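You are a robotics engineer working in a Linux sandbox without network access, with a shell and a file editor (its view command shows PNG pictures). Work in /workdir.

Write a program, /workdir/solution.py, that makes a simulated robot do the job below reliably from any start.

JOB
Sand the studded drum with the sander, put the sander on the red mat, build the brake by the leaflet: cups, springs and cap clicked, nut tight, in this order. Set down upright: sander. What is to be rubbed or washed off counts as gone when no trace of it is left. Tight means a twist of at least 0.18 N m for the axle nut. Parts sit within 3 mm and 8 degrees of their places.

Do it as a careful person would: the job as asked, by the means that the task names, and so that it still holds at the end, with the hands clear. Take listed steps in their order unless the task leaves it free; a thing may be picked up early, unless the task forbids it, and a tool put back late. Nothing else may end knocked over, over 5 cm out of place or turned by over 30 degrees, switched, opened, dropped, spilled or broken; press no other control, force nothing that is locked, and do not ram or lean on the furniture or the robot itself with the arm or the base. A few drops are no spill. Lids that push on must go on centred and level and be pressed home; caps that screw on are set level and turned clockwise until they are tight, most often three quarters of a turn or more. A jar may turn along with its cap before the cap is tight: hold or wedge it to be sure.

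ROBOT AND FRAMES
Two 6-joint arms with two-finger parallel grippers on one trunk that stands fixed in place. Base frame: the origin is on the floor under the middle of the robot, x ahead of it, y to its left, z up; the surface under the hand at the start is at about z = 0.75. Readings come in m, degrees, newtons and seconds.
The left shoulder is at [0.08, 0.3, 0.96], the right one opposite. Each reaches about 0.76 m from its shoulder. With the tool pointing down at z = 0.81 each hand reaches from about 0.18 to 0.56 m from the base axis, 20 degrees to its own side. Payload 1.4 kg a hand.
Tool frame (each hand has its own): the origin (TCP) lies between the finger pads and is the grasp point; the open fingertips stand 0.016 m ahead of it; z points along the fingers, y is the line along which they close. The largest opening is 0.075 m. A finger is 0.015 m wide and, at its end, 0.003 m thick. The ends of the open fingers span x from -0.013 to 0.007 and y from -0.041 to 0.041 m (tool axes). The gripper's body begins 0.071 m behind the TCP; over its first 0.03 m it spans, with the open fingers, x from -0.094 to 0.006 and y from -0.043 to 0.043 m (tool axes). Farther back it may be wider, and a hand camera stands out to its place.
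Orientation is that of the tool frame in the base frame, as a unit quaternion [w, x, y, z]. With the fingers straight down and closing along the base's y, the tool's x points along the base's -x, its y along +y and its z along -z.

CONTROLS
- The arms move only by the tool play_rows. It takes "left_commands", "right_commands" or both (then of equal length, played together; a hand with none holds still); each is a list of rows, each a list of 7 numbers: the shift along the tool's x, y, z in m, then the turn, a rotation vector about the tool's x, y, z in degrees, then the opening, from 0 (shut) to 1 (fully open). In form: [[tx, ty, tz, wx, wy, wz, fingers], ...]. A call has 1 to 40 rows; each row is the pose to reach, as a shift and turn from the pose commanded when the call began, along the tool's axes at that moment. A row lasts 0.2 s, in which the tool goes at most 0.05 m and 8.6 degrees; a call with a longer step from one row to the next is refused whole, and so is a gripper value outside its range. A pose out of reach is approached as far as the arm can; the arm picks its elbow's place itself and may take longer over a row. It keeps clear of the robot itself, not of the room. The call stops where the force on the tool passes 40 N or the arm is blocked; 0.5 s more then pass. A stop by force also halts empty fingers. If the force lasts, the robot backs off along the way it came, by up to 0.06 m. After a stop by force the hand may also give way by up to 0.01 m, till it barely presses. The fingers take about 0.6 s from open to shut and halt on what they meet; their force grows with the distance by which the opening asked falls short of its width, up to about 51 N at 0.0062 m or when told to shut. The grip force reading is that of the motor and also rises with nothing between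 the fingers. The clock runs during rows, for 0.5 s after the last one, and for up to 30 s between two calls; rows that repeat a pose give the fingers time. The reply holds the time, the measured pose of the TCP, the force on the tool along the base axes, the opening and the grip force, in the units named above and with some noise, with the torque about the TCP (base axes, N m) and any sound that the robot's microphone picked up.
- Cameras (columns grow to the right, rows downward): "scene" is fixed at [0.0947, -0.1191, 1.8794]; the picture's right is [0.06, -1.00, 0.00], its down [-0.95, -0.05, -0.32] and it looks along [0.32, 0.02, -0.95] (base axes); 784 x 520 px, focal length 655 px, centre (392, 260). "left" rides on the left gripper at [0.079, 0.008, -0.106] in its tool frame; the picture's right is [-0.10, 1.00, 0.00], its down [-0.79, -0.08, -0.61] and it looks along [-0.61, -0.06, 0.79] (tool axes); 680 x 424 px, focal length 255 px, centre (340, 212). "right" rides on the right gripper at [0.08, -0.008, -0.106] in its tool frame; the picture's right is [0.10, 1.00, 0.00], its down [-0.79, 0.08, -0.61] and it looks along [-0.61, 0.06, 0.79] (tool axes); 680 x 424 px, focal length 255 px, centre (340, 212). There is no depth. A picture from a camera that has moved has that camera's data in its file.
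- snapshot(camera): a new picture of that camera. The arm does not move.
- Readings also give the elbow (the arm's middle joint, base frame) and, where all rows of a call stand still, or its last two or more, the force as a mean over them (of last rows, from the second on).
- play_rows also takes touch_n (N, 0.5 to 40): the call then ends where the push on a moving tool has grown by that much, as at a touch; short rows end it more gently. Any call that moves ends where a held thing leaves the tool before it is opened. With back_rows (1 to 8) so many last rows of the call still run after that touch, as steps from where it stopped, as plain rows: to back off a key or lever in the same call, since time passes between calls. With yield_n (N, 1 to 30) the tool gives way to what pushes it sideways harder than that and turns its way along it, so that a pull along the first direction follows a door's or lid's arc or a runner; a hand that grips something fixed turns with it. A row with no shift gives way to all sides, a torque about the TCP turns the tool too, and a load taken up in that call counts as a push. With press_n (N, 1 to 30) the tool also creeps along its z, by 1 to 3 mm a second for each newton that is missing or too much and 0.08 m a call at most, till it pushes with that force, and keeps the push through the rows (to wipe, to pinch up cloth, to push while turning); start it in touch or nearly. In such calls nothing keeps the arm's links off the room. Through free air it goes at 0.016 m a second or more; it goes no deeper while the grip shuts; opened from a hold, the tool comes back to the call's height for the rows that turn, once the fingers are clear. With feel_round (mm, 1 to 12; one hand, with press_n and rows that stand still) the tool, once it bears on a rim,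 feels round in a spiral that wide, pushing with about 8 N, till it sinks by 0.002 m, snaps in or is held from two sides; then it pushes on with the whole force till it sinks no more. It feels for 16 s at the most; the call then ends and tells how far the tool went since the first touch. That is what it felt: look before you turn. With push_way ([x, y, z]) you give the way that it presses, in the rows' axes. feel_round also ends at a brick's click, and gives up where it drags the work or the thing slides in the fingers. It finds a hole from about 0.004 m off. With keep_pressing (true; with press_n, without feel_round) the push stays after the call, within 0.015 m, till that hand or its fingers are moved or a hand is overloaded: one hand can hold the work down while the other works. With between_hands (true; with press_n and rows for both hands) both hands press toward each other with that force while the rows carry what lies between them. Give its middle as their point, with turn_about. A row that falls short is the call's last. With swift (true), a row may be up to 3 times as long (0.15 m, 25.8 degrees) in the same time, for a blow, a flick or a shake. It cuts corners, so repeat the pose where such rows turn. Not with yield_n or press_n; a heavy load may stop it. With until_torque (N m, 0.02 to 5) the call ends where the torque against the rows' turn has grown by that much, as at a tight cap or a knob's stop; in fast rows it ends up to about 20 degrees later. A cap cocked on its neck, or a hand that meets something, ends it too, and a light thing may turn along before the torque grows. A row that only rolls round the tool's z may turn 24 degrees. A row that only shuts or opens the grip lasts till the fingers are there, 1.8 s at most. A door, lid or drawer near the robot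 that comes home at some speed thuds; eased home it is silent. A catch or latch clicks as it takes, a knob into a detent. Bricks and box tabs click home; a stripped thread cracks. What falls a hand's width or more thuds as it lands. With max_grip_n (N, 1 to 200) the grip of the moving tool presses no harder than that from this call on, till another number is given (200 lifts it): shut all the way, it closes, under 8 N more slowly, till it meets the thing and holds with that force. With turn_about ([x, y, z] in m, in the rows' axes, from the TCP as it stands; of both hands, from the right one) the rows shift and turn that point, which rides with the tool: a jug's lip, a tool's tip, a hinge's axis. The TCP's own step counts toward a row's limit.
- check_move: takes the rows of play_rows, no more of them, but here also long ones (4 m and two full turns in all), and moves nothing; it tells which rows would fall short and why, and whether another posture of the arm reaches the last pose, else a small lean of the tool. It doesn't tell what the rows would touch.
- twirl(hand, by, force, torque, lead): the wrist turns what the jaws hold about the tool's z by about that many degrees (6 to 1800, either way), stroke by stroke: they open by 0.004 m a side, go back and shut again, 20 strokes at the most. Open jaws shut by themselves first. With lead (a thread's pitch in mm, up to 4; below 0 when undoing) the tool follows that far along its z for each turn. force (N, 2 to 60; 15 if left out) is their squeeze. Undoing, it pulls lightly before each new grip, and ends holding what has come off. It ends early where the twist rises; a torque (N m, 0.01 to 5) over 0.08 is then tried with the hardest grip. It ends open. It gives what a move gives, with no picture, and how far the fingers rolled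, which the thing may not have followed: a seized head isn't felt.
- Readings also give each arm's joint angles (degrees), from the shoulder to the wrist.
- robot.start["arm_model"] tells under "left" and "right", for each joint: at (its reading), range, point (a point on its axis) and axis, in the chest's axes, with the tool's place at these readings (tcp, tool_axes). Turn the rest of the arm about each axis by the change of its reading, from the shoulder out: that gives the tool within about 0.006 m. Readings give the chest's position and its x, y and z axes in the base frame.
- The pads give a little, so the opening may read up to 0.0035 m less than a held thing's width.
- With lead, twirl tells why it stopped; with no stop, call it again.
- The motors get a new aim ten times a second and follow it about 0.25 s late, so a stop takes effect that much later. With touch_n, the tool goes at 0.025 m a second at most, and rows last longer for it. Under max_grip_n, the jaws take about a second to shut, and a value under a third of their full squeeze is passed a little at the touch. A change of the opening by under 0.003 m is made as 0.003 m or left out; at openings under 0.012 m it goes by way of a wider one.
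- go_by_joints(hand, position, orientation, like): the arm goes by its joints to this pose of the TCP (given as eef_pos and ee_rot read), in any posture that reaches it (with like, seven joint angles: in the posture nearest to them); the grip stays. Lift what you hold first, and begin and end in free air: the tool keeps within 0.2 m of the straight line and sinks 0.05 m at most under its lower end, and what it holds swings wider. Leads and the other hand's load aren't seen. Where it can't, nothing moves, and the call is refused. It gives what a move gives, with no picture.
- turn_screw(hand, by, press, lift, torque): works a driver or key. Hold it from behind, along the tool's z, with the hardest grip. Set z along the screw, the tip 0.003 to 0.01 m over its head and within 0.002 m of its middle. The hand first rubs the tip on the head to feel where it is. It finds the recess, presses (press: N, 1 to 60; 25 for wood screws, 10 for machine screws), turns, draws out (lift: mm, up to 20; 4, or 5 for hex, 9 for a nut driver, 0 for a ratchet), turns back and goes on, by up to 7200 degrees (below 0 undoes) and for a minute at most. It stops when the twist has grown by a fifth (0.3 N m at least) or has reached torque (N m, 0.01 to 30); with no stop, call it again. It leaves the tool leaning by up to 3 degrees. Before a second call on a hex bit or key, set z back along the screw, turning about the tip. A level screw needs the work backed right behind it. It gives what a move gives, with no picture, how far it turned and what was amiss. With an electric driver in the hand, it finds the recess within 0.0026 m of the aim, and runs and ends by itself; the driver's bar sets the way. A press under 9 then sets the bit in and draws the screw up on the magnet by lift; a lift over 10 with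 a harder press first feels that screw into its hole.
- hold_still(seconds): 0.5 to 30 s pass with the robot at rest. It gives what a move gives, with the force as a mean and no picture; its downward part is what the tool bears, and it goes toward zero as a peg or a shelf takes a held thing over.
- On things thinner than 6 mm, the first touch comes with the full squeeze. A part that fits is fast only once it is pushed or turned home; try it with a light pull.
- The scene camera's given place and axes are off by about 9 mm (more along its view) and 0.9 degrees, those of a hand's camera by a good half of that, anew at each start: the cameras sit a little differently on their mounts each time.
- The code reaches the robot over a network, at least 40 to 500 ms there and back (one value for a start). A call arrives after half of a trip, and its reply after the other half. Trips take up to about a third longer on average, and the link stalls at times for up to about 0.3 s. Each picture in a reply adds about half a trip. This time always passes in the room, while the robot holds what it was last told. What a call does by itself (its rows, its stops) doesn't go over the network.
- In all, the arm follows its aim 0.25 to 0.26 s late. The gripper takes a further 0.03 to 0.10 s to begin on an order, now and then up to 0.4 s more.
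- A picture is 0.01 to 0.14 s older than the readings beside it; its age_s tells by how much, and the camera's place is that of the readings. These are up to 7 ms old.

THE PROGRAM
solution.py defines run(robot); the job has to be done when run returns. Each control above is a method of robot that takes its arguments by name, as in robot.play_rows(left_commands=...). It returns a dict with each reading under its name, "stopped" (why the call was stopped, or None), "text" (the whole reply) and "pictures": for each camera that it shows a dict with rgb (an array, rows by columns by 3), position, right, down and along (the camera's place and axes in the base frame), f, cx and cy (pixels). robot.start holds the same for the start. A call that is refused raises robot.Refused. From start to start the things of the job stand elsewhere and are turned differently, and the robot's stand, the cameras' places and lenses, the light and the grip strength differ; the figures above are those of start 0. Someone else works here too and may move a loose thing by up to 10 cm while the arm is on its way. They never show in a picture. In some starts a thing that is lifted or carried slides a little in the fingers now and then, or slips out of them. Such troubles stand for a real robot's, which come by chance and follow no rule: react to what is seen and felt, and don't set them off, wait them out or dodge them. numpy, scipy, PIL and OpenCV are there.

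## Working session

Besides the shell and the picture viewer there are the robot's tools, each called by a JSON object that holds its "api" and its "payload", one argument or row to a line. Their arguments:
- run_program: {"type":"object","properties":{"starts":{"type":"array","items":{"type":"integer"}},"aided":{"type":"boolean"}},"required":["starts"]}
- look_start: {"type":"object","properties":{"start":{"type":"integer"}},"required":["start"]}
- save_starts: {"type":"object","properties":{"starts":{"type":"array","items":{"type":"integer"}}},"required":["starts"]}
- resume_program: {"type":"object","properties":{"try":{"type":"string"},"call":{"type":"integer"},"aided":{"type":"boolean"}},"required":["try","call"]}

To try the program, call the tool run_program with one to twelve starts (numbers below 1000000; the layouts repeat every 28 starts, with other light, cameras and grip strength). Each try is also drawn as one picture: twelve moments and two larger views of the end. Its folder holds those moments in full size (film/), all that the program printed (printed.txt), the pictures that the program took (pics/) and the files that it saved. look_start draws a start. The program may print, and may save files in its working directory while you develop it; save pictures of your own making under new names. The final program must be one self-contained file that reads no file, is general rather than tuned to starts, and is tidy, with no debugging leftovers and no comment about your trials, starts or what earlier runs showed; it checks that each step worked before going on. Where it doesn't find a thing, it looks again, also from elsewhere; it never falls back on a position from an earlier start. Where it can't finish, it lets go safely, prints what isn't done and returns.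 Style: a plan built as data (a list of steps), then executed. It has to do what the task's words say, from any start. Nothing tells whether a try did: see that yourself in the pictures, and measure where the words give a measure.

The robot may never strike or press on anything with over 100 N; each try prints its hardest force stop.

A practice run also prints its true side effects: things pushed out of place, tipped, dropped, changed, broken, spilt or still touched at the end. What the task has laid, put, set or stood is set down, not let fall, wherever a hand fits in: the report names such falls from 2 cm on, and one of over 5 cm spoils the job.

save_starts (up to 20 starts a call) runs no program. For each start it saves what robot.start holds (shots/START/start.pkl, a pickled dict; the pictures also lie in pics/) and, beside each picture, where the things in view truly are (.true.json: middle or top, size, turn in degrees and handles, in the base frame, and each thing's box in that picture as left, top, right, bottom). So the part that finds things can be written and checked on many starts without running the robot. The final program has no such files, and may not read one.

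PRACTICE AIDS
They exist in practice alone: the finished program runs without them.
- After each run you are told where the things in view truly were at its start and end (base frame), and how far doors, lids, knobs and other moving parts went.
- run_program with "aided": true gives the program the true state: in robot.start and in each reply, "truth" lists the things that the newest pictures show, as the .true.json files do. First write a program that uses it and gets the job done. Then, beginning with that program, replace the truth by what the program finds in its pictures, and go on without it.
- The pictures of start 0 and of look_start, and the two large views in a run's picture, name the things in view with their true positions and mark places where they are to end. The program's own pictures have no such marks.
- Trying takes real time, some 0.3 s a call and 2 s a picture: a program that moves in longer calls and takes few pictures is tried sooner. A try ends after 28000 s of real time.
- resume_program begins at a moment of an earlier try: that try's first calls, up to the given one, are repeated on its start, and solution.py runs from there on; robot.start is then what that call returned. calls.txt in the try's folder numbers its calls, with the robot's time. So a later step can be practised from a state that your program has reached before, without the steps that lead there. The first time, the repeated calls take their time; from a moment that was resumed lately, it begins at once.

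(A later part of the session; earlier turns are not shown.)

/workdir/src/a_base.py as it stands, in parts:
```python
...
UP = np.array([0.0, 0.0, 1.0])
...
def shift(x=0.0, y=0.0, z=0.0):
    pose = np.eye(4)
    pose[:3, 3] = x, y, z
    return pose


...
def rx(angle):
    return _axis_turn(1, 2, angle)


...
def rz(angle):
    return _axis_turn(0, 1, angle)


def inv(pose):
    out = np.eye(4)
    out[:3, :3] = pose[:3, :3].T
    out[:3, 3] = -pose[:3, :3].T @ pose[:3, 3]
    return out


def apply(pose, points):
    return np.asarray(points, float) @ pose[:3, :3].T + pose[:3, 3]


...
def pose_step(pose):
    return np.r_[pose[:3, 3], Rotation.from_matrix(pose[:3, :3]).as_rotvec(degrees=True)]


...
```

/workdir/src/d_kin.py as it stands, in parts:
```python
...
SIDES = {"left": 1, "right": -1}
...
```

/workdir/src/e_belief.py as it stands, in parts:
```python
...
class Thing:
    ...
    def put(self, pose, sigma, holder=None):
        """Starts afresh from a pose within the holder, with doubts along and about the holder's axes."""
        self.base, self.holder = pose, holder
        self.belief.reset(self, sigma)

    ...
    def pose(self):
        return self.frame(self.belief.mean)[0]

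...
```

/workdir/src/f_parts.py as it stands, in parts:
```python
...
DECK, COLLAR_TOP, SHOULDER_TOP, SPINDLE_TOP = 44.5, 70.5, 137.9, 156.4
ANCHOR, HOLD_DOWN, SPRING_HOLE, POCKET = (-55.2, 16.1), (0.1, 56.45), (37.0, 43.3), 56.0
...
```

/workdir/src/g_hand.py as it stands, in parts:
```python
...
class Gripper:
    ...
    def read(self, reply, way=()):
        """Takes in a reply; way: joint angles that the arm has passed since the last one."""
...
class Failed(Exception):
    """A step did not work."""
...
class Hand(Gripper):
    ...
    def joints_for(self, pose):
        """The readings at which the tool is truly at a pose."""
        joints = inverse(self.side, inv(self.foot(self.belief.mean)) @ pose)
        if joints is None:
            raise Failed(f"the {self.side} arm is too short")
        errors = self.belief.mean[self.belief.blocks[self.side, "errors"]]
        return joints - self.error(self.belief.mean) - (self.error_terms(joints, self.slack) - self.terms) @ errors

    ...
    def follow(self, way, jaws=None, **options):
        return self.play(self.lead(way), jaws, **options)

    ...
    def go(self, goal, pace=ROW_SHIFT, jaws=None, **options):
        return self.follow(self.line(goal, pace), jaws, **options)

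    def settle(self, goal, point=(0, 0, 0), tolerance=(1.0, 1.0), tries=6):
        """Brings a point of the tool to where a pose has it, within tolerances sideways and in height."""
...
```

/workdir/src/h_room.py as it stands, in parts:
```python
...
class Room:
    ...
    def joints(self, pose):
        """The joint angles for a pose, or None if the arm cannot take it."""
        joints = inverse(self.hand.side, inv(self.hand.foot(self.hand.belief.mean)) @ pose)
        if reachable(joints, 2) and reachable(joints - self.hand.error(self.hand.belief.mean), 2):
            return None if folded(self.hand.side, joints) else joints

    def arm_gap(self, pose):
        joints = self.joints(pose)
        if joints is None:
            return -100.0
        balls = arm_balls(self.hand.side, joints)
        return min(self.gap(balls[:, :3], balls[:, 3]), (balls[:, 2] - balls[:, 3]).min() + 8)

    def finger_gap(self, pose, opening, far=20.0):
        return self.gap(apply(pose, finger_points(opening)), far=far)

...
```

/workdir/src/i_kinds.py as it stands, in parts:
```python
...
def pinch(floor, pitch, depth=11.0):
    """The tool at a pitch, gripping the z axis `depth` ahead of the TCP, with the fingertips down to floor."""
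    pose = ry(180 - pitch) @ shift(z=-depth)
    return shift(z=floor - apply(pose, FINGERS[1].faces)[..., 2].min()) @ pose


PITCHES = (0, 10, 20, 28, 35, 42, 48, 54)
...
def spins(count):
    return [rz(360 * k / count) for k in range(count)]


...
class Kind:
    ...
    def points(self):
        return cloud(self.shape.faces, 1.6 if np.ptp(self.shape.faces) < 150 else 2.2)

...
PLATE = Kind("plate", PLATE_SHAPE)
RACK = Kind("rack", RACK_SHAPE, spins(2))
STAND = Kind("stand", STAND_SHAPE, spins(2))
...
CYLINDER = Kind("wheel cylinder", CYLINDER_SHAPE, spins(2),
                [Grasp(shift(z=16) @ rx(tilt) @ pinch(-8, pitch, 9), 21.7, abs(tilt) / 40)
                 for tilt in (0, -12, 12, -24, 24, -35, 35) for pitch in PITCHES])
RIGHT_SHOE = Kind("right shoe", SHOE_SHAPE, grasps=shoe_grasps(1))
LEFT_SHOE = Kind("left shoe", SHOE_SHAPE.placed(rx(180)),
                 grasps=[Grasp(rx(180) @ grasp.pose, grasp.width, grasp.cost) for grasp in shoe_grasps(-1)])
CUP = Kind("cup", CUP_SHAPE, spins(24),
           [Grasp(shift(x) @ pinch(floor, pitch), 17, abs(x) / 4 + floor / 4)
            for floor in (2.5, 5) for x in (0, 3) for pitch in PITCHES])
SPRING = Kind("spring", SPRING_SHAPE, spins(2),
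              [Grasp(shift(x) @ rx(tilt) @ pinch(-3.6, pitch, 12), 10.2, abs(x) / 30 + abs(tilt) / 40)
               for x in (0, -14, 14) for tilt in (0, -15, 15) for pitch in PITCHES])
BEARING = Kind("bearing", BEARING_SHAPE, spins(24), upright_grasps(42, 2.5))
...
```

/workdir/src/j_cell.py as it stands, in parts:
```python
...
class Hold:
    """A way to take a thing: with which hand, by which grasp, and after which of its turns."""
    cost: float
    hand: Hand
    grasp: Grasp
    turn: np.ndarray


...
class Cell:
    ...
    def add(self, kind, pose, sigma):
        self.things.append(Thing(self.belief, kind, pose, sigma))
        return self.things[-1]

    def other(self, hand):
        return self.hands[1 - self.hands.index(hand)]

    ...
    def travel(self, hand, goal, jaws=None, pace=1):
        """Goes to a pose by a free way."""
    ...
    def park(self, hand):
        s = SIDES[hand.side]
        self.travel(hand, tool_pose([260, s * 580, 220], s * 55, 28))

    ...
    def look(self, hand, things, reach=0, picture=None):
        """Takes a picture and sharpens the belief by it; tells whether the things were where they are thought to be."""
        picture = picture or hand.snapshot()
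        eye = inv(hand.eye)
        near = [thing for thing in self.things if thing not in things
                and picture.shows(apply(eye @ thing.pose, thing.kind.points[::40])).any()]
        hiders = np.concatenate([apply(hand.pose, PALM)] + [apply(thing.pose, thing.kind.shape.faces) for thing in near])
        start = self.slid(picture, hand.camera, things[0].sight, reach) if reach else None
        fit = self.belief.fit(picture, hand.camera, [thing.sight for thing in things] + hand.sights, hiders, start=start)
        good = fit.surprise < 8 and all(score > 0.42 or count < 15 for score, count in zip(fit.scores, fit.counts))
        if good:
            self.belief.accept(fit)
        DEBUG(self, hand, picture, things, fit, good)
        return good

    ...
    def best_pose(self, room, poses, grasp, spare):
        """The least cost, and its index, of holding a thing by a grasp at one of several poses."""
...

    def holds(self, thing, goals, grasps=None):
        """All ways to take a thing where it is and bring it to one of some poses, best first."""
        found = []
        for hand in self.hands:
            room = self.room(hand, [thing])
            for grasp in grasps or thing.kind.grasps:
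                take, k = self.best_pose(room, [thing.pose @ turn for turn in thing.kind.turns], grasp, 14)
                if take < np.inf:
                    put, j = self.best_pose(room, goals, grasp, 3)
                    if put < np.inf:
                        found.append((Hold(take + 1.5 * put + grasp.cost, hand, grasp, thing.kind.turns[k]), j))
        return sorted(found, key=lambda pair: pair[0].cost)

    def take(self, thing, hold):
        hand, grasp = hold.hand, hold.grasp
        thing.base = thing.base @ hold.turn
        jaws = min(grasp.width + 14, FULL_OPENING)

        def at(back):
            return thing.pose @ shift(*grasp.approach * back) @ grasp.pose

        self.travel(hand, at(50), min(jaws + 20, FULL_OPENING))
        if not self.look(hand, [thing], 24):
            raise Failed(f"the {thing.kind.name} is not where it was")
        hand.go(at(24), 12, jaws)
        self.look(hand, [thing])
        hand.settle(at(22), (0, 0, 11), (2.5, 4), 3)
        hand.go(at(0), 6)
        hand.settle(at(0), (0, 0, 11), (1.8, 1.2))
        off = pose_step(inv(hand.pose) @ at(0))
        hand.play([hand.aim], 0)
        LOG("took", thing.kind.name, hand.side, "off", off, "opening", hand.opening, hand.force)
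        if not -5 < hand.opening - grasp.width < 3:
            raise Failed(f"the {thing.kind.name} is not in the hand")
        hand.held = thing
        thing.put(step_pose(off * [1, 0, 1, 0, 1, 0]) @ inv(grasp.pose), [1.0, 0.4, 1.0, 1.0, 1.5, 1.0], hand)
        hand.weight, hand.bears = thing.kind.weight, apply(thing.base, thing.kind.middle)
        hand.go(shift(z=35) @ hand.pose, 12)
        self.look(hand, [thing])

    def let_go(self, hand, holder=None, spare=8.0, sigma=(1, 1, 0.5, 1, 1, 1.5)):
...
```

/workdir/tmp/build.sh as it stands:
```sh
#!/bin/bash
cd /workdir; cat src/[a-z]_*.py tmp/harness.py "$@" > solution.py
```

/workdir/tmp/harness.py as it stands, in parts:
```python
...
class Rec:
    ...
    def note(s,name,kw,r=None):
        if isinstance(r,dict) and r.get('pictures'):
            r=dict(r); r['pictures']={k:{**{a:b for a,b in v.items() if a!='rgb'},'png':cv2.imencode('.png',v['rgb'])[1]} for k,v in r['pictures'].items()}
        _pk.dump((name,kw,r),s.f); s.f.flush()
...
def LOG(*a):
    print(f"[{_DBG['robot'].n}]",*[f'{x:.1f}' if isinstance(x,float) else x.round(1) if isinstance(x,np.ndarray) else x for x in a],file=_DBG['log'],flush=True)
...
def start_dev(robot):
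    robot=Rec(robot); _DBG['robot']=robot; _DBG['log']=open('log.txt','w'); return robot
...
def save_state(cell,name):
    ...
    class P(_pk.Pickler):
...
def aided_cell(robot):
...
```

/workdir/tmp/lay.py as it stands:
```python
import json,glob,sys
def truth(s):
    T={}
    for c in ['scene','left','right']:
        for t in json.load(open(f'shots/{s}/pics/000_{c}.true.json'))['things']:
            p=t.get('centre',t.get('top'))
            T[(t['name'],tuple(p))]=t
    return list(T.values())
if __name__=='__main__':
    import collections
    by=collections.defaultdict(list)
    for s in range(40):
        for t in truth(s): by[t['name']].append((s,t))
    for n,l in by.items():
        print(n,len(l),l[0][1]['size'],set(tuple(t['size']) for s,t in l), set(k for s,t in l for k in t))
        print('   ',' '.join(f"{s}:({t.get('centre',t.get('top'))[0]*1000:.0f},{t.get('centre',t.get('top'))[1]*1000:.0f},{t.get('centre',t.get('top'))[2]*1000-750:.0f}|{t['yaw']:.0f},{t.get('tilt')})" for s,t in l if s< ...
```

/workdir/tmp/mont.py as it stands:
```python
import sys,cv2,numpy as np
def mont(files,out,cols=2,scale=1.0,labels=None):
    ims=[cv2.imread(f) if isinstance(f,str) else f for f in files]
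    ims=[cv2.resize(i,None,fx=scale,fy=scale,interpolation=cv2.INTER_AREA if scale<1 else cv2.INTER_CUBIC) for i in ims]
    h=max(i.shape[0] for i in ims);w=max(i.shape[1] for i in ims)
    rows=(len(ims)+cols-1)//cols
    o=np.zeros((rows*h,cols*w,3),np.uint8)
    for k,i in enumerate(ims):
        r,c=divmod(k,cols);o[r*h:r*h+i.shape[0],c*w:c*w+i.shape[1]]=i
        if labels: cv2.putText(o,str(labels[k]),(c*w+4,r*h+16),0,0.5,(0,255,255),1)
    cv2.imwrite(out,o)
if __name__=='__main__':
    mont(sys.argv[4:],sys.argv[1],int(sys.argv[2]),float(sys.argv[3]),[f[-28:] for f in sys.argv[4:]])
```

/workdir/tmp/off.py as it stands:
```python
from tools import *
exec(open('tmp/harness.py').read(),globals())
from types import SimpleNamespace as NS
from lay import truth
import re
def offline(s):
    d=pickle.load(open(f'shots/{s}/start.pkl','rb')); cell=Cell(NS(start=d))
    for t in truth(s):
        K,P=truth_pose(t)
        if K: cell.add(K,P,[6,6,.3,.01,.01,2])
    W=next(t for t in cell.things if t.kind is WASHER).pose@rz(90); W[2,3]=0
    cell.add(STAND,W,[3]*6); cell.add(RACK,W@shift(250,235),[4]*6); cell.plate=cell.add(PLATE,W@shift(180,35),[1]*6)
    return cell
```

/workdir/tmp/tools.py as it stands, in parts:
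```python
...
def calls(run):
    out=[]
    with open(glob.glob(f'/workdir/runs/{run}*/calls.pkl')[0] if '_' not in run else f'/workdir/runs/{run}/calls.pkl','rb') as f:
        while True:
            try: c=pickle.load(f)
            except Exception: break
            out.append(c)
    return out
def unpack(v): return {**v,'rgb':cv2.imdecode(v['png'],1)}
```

```bash
cd /workdir; export OMP_NUM_THREADS=1; cat > tmp/feas2.py <<'E'
from off import *
Z=DECK+14
def table(cell,h,goal,floor,depth,width,x=0):
    room=cell.room(h)
    for tilt in (0,10,20,30,40,50):
        o=[]
        for pitch in (20,30,40,48,54,60,66):
            p=goal@shift(x)@rx(tilt*SIDES[h.side]*1)@pinch(floor,pitch,depth); j=room.joints(p)
            o.append('    far    ' if j is None else f'{j[2]:3.0f} {room.arm_gap(p):3.0f} {room.finger_gap(p,width):3.0f}')
        print(tilt,*o,sep=' |')
for s in (1,4):
    cell=offline(s); P=cell.plate; cell.things=[t for t in cell.things if t.kind in (PLATE,RACK,STAND)]; h=cell.hands[0]
    print('cyl',s); table(cell,h,P.pose@shift(POCKET,0,DECK+16)@rz(-90),-8,9,25)
    for K,g in [(CYLINDER,shift(POCKET,0,DECK)@rz(90)),(RIGHT_SHOE,shift(z=Z)),(LEFT_SHOE,shift(z=Z)),(CUP,shift(0,56.4,Z+1.4))]: cell.add(K,P.pose@g,[1]*6)
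    print('spring',s); table(cell,h,P.pose@shift(37,0,Z+7.8)@rz(-90),-3.6,12,13,-10)
E
python tmp/feas2.py
```

```text
cyl 1
0 |    far     |    far     |    far     |    far     |    far     | 32  20   8 | 39  17   8
10 |    far     | 38  -8   2 | 48  -0   1 | 54  -1   1 | 57   5   1 | 59  14   6 | 61  16   6
20 | 58 -14   1 | 65 -14   0 | 71  -6   1 | 73  -7   1 | 74  -0   1 | 74   9   3 | 74  16   3
30 | 77 -18   1 | 82 -13   1 | 86  -8   0 | 87  -1   1 | 87   3   1 | 86  10   1 | 85  11   2
40 | 90 -18   1 | 95 -12   0 | 97  -8   0 | 97  -5   0 | 96   3   1 | 95   3   1 | 93   3   1
50 |100 -12   0 |104 -13   1 |105  -5   0 |105  -7   1 |104  -4   0 |101  -3   0 | 99  -4   1
spring 1
0 |    far     |    far     |    far     | 38  13   0 | 44  20   0 | 49  20   0 | 53  15   0
10 | 43  -8   0 | 54  -8   0 | 61  -1   0 | 65   7   0 | 67  15   0 | 69  20   0 | 70  15   0
20 | 69  -4   1 | 75   1   1 | 80   7   0 | 82  13   0 | 83  20   0 | 83  17   0 | 83  11   0
30 | 85  -4   0 | 91  -1   0 | 94   4   1 | 95  10   1 | 95  15   1 | 94  10   1 | 93   4   1
40 | 98  -8   0 |103  -8   0 |105  -1   0 |105   8   1 |104   6   1 |103   2   0 |101  -2   0
50 |108  -6   0 |112   1   0 |113   6   0 |112   1   0 |111  -3   0 |109  -6   0 |106  -5   0
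cyl 4
0 |    far     |    far     |    far     |    far     |    far     |    far     |    far    
10 |    far     |    far     |    far     |    far     |    far     |    far     |    far    
20 | 32 -14   1 | 42 -14   0 | 47  -6   1 | 48  -7   1 | 47  -0   1 | 45   9   3 | 42  16   3
30 | 63 -18   1 | 67 -13   1 | 69  -8   0 | 69  -1   1 | 67   3   1 | 65  10   1 | 62  11   2
40 | 80 -18   1 | 83 -12   0 | 84  -8   0 | 82  -5   0 | 80   3   1 | 77   3   1 | 74   3   1
50 | 92 -12   0 | 94 -13   1 | 94  -5   0 | 92  -7   1 | 89  -4   0 | 86  -3   0 | 82  -4   1
spring 4
0 |    far     |    far     |    far     |    far     |    far     |    far     |    far    
10 |    far     |    far     |    far     | 26   7   0 | 28  15   0 | 27  20   0 |    far    
20 | 51  -4   1 | 57   1   1 | 60   7   0 | 60  13   0 | 60  20   0 | 58  17   0 | 56  11   0
30 | 74  -4   0 | 77  -1   0 | 78   4   1 | 78  10   1 | 77  15   1 | 74  10   1 | 71   4   1
40 | 89  -8   0 | 91  -8   0 | 92  -1   0 | 91   8   1 | 89   6   1 | 86   2   0 | 82  -2   0
50 |100  -6   0 |102   1   0 |102   6   0 |100   1   0 | 98  -3   0 | 94  -6   0 | 90  -5   0
```

```bash
cd /workdir; export OMP_NUM_THREADS=1; python - <<'E'
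s=open('src/i_kinds.py').read()
s=s.replace("for tilt in (0, -12, 12, -24, 24, -35, 35) for pitch in PITCHES])","for tilt in (0, -12, 12, -22, 22) for pitch in (*PITCHES, 61, 66)])")
s=s.replace("for x in (0, -14, 14) for tilt in (0, -15, 15) for pitch in PITCHES])","for x in (0, -12, -20) for tilt in (0, -10, 10, -18, 18) for pitch in PITCHES])")
open('src/i_kinds.py','w').write(s)
s=open('src/j_cell.py').read()
a=s.index('    def holds(self'); b=s.index('    def take(self')
s=s[:a]+'''    def holds(self, thing, poses, grasps, spare):
        """All ways to hold a thing at one of some poses, best first."""
        found = []
        for hand in self.hands:
            room = self.room(hand, [thing])
            for grasp in grasps:
                cost, k = self.best_pose(room, poses, grasp, spare)
                if cost < np.inf:
                    found.append(Hold(cost + grasp.cost / 2, hand, grasp, k))
        return sorted(found, key=lambda hold: hold.cost)

'''+s[b:]
s=s.replace('''    """A way to take a thing: with which hand, by which grasp, and after which of its turns."""''','''    """A way to hold a thing: with which hand, by which grasp, and at which of some poses."""''').replace("    turn: np.ndarray\n","    index: int\n")
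s=s.replace("thing.base @ hold.turn","thing.base @ thing.kind.turns[hold.index]")
open('src/j_cell.py','w').write(s)
E
cat > src/k_moves.py <<'E'
# ---------------------------------------------------------------------------------------------
# Getting a thing into the hand by a grasp that suits its place, setting it down between if need be.
# ---------------------------------------------------------------------------------------------


@dataclass
class Spot:
    """Where a thing can be set down for a new grasp: its pose when let go, and when at rest."""
    put: np.ndarray
    rest: np.ndarray
    cost: float = 0.0


def bench_spots(cell, thing):
    others = np.concatenate([apply(other.pose, other.kind.points[::4])[:, :2] for other in cell.things if other is not thing])
    grid = np.array(list(itertools.product(np.arange(280, 561, 20), np.arange(-300, 561, 20))), float)
    size = np.linalg.norm(thing.kind.points - thing.kind.middle, axis=1).max()
    space = cKDTree(others).query(grid)[0] - size
    middle = apply(thing.pose, thing.kind.middle)
    level = shift(-middle[0], -middle[1]) @ thing.pose
    spots, taken = [], []
    for k in np.argsort(-space):
        if space[k] > 10 and all(np.linalg.norm(grid[k] - place) > 55 for place in taken):
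            taken.append(grid[k])
            poses = [shift(*grid[k]) @ spin @ level for spin in spins(1 if len(thing.kind.turns) > 6 else 18)]
            spots += [Spot(pose, pose, max(1 - space[k] / 45, 0)) for pose in poses]
    return spots


def deck_spots(cell, thing):
    poses = [cell.plate.pose @ shift(x, s * y, DECK) @ rz(yaw) for s in (1, -1) for x, y in ((-30, 42), (30, 42))
             for yaw in range(0, 180, 15)]
    return [Spot(pose, pose, 0.5) for pose in poses]


def best_spot(cell, thing, takes, finals, spots):
    """The spot, and the ways to take and put the thing, that best lead to one of the final holds."""
    rooms = {hand: cell.room(hand, [thing]) for hand in cell.hands}
    turns, best = thing.kind.turns, (np.inf, None, None, None)
    for spot in sorted(spots, key=lambda spot: spot.cost):
        again = 0.0 if not finals else np.inf
        for final in finals:
            if spot.cost + final.cost < min(again, best[0]):
                poses = [spot.rest @ turn for turn in turns]
                again = min(again, final.cost + cell.best_pose(rooms[final.hand], poses, final.grasp, 14)[0])
        for take in takes:
            if spot.cost + again + take.cost < best[0]:
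                poses = [spot.put @ turn for turn in (turns if thing.kind is not SPRING else [turns[take.index]])]
                cost, k = cell.best_pose(rooms[take.hand], poses, take.grasp, 8)
                if spot.cost + again + take.cost + cost < best[0]:
                    best = (spot.cost + again + take.cost + cost, spot, take, poses[k])
    return best


def set_down(cell, hand, pose):
    thing = hand.held
    hand_at = lambda height: shift(z=height) @ pose @ inv(thing.pose) @ hand.pose
    cell.travel(hand, hand_at(25))
    hand.go(hand_at(5), 8)
    hand.push = -1.5 * UP
    hand.go(hand_at(-1), 3)
    LOG("down", pose_step(inv(pose) @ thing.pose), hand.force)
    cell.let_go(hand, spare=10)
    thing.put(shift(*(thing.pose - pose)[:2, 3]) @ pose, [2, 2, 0.3, 0.1, 0.1, 3])
    hand.go(shift(z=35) @ hand.pose, 12)


def fetch(cell, thing, goals, grasps=None):
    """Takes a thing so that it can be brought to one of some poses; gives the hold for that."""
    kind = thing.kind
    finals = cell.holds(thing, goals, grasps or kind.grasps, 3)
    if not finals:
        raise Failed(f"no hand can reach the place of the {kind.name}")
    for _ in range(4):
        takes = cell.holds(thing, [thing.pose @ turn for turn in kind.turns], kind.grasps, 14)
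        pairs = [(take.cost + final.cost, take, final) for take in takes for final in finals
                 if take.hand is final.hand and take.grasp is final.grasp]
        cost, take, final = min(pairs, key=lambda pair: pair[0], default=(np.inf, None, None))
        LOG("fetch", kind.name, len(takes), len(finals), cost, finals[0].cost)
        if cost < finals[0].cost + 4:
            cell.take(thing, take)
            return final
        spots = bench_spots(cell, thing) + (deck_spots(cell, thing) if kind is CYLINDER else [])
        _, spot, take, pose = best_spot(cell, thing, takes[:8], finals[:6], spots)
        if spot is None:
            raise Failed(f"no way to bring the {kind.name}")
        cell.take(thing, take)
        set_down(cell, take.hand, pose)
        cell.look(take.hand, [thing], 16)
        if take.hand is not finals[0].hand:
            cell.park(take.hand)
    raise Failed(f"no good hold on the {kind.name}")


def insert(cell, hand, goal, entry, depth=0.0, point=None, marks=(), tries=12):
    """Lowers the held thing into a pose on the plate; it first meets its mate `entry` above that."""
    thing, plate = hand.held, cell.plate
    point = thing.kind.middle if point is None else point

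    def at(height, aside=(0, 0)):
        return plate.pose @ shift(*aside, height) @ goal @ inv(thing.pose) @ hand.pose

    def off():
        return apply(inv(plate.pose) @ thing.pose, point) - apply(goal, point)

    cell.travel(hand, at(entry + 20))
    cell.look(hand, [plate, thing, *marks])
    hand.go(at(entry + 5), 8)
    cell.look(hand, [plate, thing, *marks])
    for attempt in range(tries):
        hand.push = np.zeros(3)
        hand.settle(at(entry + 2), apply(inv(hand.pose) @ thing.pose, point), (0.7, 2), 5)
        before = off()
        hand.push = -2.0 * UP
        hand.follow([hand.joints_for(at(entry + h)) for h in (0, -2, -2)])
        LOG("tap", before, off(), hand.force)
        if off()[2] < max(entry - 3.5, depth + 1.2):
            break
    else:
        raise Failed(f"the {thing.kind.name} does not go in")
    hand.go(at(depth - 1), 5)
    LOG("in", off(), hand.force)
    cell.look(hand, [plate, thing, *marks])
    LOG("in", off(), pose_step(inv(plate.pose @ goal) @ thing.pose)[3:])


E
cat > tmp/run7.py <<'E'
def first(cell,K): return next(t for t in cell.things if t.kind is K and t.holder is None)
def run(robot):
    robot=start_dev(robot); cell=aided_cell(robot); save_state(cell,'cal')
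    P=cell.plate; Z=DECK+14
    for K,goals,entry,pt in [(CYLINDER,[shift(POCKET,0,DECK)@rz(a) for a in (90,-90)],4,None),(RIGHT_SHOE,[shift(z=Z)],11.5,(0,-56.4,0)),(LEFT_SHOE,[shift(z=Z)],11.5,(0,56.4,0))]:
        th=first(cell,K)
        try: f=fetch(cell,th,[P.pose@g for g in goals])
        except Failed as e: LOG(e); break
        h=f.hand; insert(cell,h,goals[f.index],entry,point=pt)
        cell.let_go(h,P,5); h.go(shift(z=40)@h.pose,12); cell.look(h,[P,th]); LOG('end',pose_step(inv(P.pose@goals[f.index])@th.pose))
        save_state(cell,K.name)
E
cat > tmp/ov.py <<'E'
import sys
from tools import *
def ov(run,ns=None,cols=4,size=300,which=-1,margin=25,out='tmp/m1.png',dots=True):
    C=calls(run); ims=[]; last=None
    for name,kw,r in C:
        if name=='snapshot': last=r
        if name=='overlay' and (ns is None or kw['n'] in ns):
            im=unpack(last['pictures'][kw['side']])['rgb'][...,::-1]; px=kw['px']
            k=[i for i,n in enumerate(kw['names']) if n!='plate' and len(px[i])] or [0]
            a=px[k[0]] if len(px[k[0]]) else np.array([[340,212.]]); a=a.clip(0,[680,424]); c=(a.min(0)+a.max(0))/2; r=np.ptp(a,axis=0).max()/2+margin; z=size/(2*r)
            M=np.array([[-1/z,0,c[0]+r],[0,-1/z,c[1]+r]]); o=cv2.warpAffine(im.copy(),M,(size,size),flags=cv2.INTER_CUBIC|cv2.WARP_INVERSE_MAP)
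            o=(255*(o/255.)**.8).astype(np.uint8)
            for i,p in enumerate(px if dots else []):
                for q in p: cv2.circle(o,tuple(((c+r-q)*z*16).round().astype(int).tolist()),9,[(0,255,0),(255,0,255),(255,255,0),(0,200,255)][i%4],-1,cv2.LINE_AA,4)
            cv2.putText(o,str(kw['n'])+('' if kw['good'] else ' BAD'),(3,14),0,.5,(0,255,255),1); ims.append(o)
    mont(ims,out,min(cols,len(ims)))
if __name__=='__main__':
    run=sys.argv[1] if sys.argv[1]!='-' else sorted(os.listdir('runs'))[-1]
    ov(run,[int(x) for x in sys.argv[2].split(',')] if len(sys.argv)>2 else None,**eval('dict('+(sys.argv[3] if len(sys.argv)>3 else '')+')'))
E
tmp/build.sh tmp/run7.py
```

```text
(no output)
```

{"api": "run_program", "payload": {
  "starts": [24],
  "aided": true
}}

```text
start 24: the program ran to its end; ended at 172 s after 118 calls; force stops 0; side effects: none; picture: runs/016_start24/film.png
truly, at the start (base frame, m): sander middle [0.343, -0.138, 0.768], turned -103.0 degrees; studded drum middle [0.55, -0.166, 0.798], turned 51.0 degrees; red mat top [0.36, -0.27, 0.755], turned -90.0 degrees; wheel cylinder middle [0.366, 0.378, 0.763], turned 72.0 degrees; relined shoe middle [0.484, 0.415, 0.764], turned 77.0 degrees; wheel bearing middle [0.345, 0.108, 0.756], turned -36.0 degrees; relined shoe middle [0.422, 0.275, 0.764], turned -97.0 degrees; wheel bearing middle [0.406, 0.184, 0.756], turned 49.0 degrees; spacer tube middle [0.425, 0.061, 0.772], turned -174.0 degrees; axle washer middle [0.365, 0.035, 0.763], turned -90.0 degrees; hold-down cup middle [0.533, 0.488, 0.756], turned -8.0 degrees; hold-down cup middle [0.375, 0.44, 0.756], turned -128.0 degrees; return spring middle [0.653, 0.217, 0.754], turned -140.0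 degrees; return spring middle [0.625, 0.376, 0.754], turned -17.0 degrees; axle nut middle [0.384, -0.025, 0.756], turned -144.0 degrees; dust cap middle [0.639, 0.47, 0.765], turned 4.0 degrees
truly, at the end (base frame, m): sander middle [0.343, -0.138, 0.768], turned -103.0 degrees; studded drum middle [0.55, -0.166, 0.798], turned 51.0 degrees; red mat top [0.36, -0.27, 0.755], turned -90.0 degrees; wheel cylinder middle [0.601, 0.07, 0.809], turned -89.0 degrees; relined shoe middle [0.545, 0.109, 0.809], turned 90.0 degrees; wheel bearing middle [0.345, 0.108, 0.756], turned -36.0 degrees; relined shoe middle [0.544, 0.03, 0.809], turned -90.0 degrees; wheel bearing middle [0.406, 0.184, 0.756], turned 49.0 degrees; spacer tube middle [0.425, 0.061, 0.772], turned -174.0 degrees; axle washer middle [0.365, 0.035, 0.763], turned -90.0 degrees; hold-down cup middle [0.533, 0.488, 0.756], turned -8.0 degrees; hold-down cup middle [0.375, 0.44, 0.756], turned -128.0 degrees; return spring middle [0.653, 0.217, 0.754], turned -140.0 degrees; return spring middle [0.625, 0.376, 0.754], turned -17.0 degrees; axle nut middle [0.384, -0.025, 0.756], turned -144.0 degrees; dust cap middle [0.639, 0.47, 0.765], turned 4.0 degrees
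```

```bash
cd /workdir; d=$(ls -d runs/* | tail -1); cat $d/log.txt
```

```text
[9] look l plate:0.66/571 f0.83 s2.1 
[11] look l plate:0.65/637 f0.82 s1.2 
[13] look l plate:0.66/648 f0.83 s2.1 
[16] look r plate:0.58/673 f0.79 s2.5 
[18] look r plate:0.58/659 f0.82 s3.3 
[20] look r plate:0.60/674 f0.82 s1.6 
[21] saved cal 21
[21] fetch wheel cylinder 36 5 inf 1.3
[23] look l wheel cylinder:0.53/155 f0.70 s0.8 
[25] look l wheel cylinder:0.54/156 f0.70 s1.2 
[30] took wheel cylinder left off [ 0.2  0.3  0.1 -0.1  0.1  0.1] opening 20.7 [ 1.1  0.3 -0.2]
[32] look l wheel cylinder:0.74/128 f0.79 s1.2 
[35] down [ 1.2 -1.   1.1  0.  -0.2 -0.1] [ 0.5 -1.   5.3]
[39] look l wheel cylinder:0.75/154 f0.80 s2.0 
[39] fetch wheel cylinder 50 5 1.8 1.3
[41] look l wheel cylinder:0.70/136 f0.82 s0.8 
[43] look l wheel cylinder:0.64/99 f0.83 s3.2 
[46] took wheel cylinder left off [-0.4 -0.6  0.2  0.1 -0.2 -0. ] opening 20.9 [-1.9  1.4  1. ]
[48] look l wheel cylinder:0.58/146 f0.83 s1.8 
[50] look l plate:0.66/535 wheel cylinder:0.62/146 f0.84 s2.5 
[52] look l plate:0.64/499 wheel cylinder:0.64/141 f0.84 s2.2 
[57] tap [0.3 0.2 7.5] [-0.8  0.1  1.4] [-0.5  0.5  2.5]
[60] tap [-0.1  0.4  4.1] [-0.3 -0.3  1.2] [-0.9  0.7  2.8]
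[61] in [-0.2 -0.3  0.9] [-3.4  1.2  2.6]
[62] look l plate:0.64/491 wheel cylinder:0.58/140 f0.84 s2.5 
[62] in [-0.6  0.1  0.8] [0.1 0.3 0.1]
[66] look l plate:0.70/510 wheel cylinder:0.64/160 f0.83 s3.7 
[66] end [-1.   0.4  0.5 -0.6 -0.1  0.3]
[66] saved wheel cylinder 66
[66] fetch right shoe 33 36 0.7 0.4
[68] look l right shoe:0.71/416 f0.82 s1.7 
[70] look l right shoe:0.68/486 f0.76 s2.0 
[75] took right shoe left off [ 0.9  0.1 -0.1  0.1  0.2 -0. ] opening 4.8 [1.8 0.7 0.4]
[77] look l right shoe:0.61/422 f0.68 s3.0 
[79] look l plate:0.66/422 right shoe:0.64/423 f0.72 s3.1 
[81] look l plate:0.67/412 right shoe:0.64/422 f0.73 s3.6 
[85] tap [-0.1  0.7 12.6] [-1.6  0.  -0. ] [-2.7  2.2 -0.1]
[86] in [-0.8 -0.4 -0.4] [-1.6  0.9  5.6]
[87] look l plate:0.66/430 right shoe:0.61/416 f0.68 s5.8 
[87] in [-1.  -0.5  0.1] [ 0.  -0.1 -0.1]
[91] look l plate:0.65/424 right shoe:0.69/459 f0.83 s3.5 
[91] end [-1.  -0.5  0.8 -0.1 -0.1 -0.4]
[91] saved right shoe 91
[91] fetch left shoe 32 31 0.8 0.2
[93] look l left shoe:0.67/350 f0.83 s1.2 
[95] look l left shoe:0.66/365 f0.82 s1.9 
[100] took left shoe left off [ 0.1  0.9 -0.5 -0.   0.1 -0.1] opening 4.8 [-0.4 -1.2  1.2]
[102] look l left shoe:0.65/302 f0.75 s1.9 
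[104] look l plate:0.63/328 left shoe:0.63/305 f0.77 s2.2 
[106] look l plate:0.64/302 left shoe:0.64/305 f0.76 s2.9 
[112] tap [-1.2  0.5 11.2] [-1.4  0.3  2. ] [-2.1 -0.9 -0.1]
[113] in [0.  0.4 1. ] [ 2.7 -1.6  6.5]
[114] look l plate:0.61/346 left shoe:0.64/299 f0.76 s2.5 
[114] in [-0.5  0.6  0.6] [-0.   0.  -0.1]
[118] look l plate:0.65/463 left shoe:0.68/344 f0.81 s2.3 
[118] end [-0.6  0.7  0.9  0.  -0.3  0.2]
[118] saved left shoe 118
```

```bash
cd /workdir && ls && ls src tmp runs && wc -l src/*.py tmp/harness.py tmp/run7.py && cat tmp/build.sh
```

```text
pics
runs
shots
solution.py
src
start0
tmp
runs:
002_start1
004_start0
005_start0
006_start0
007_start0
007_start11
007_start20
007_start3
008_start0
009_start0
010_start2
011_start0
012_start17
012_start24
012_start7
013_start24
013_start7
014_start7
015_start7
016_start24

src:
a_base.py
b_shape.py
c_fit.py
d_kin.py
dev0.py
dev1.py
e_belief.py
f_parts.py
g_hand.py
h_room.py
i_kinds.py
j_cell.py
k_moves.py

tmp:
PAR.pkl
V.pkl
a.py
acc_left.png
acc_right.png
ba.py
build.sh
cal.pkl
calfit.py
feas.py
feas2.py
fing.pkl
fing.py
harness.py
j4.py
joint.py
joint2.py
joint3.py
lay.py
m1.png
m2.png
models.py
mont.py
o1
o2
off.py
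ov.py
parts.py
pl_inl.py
plate.pkl
plate.py
rect.py
rep.py
run1.py
run2.py
run3.py
run4.py
run5.py
run6.py
run7.py
tools.py
  111 src/a_base.py
  139 src/b_shape.py
  145 src/c_fit.py
   71 src/d_kin.py
   41 src/dev0.py
   25 src/dev1.py
  131 src/e_belief.py
   65 src/f_parts.py
  223 src/g_hand.py
  110 src/h_room.py
   83 src/i_kinds.py
  153 src/j_cell.py
  126 src/k_moves.py
   82 tmp/harness.py
   11 tmp/run7.py
 1516 total
#!/bin/bash
cd /workdir; cat src/[a-z]_*.py tmp/harness.py "$@" > solution.py
```

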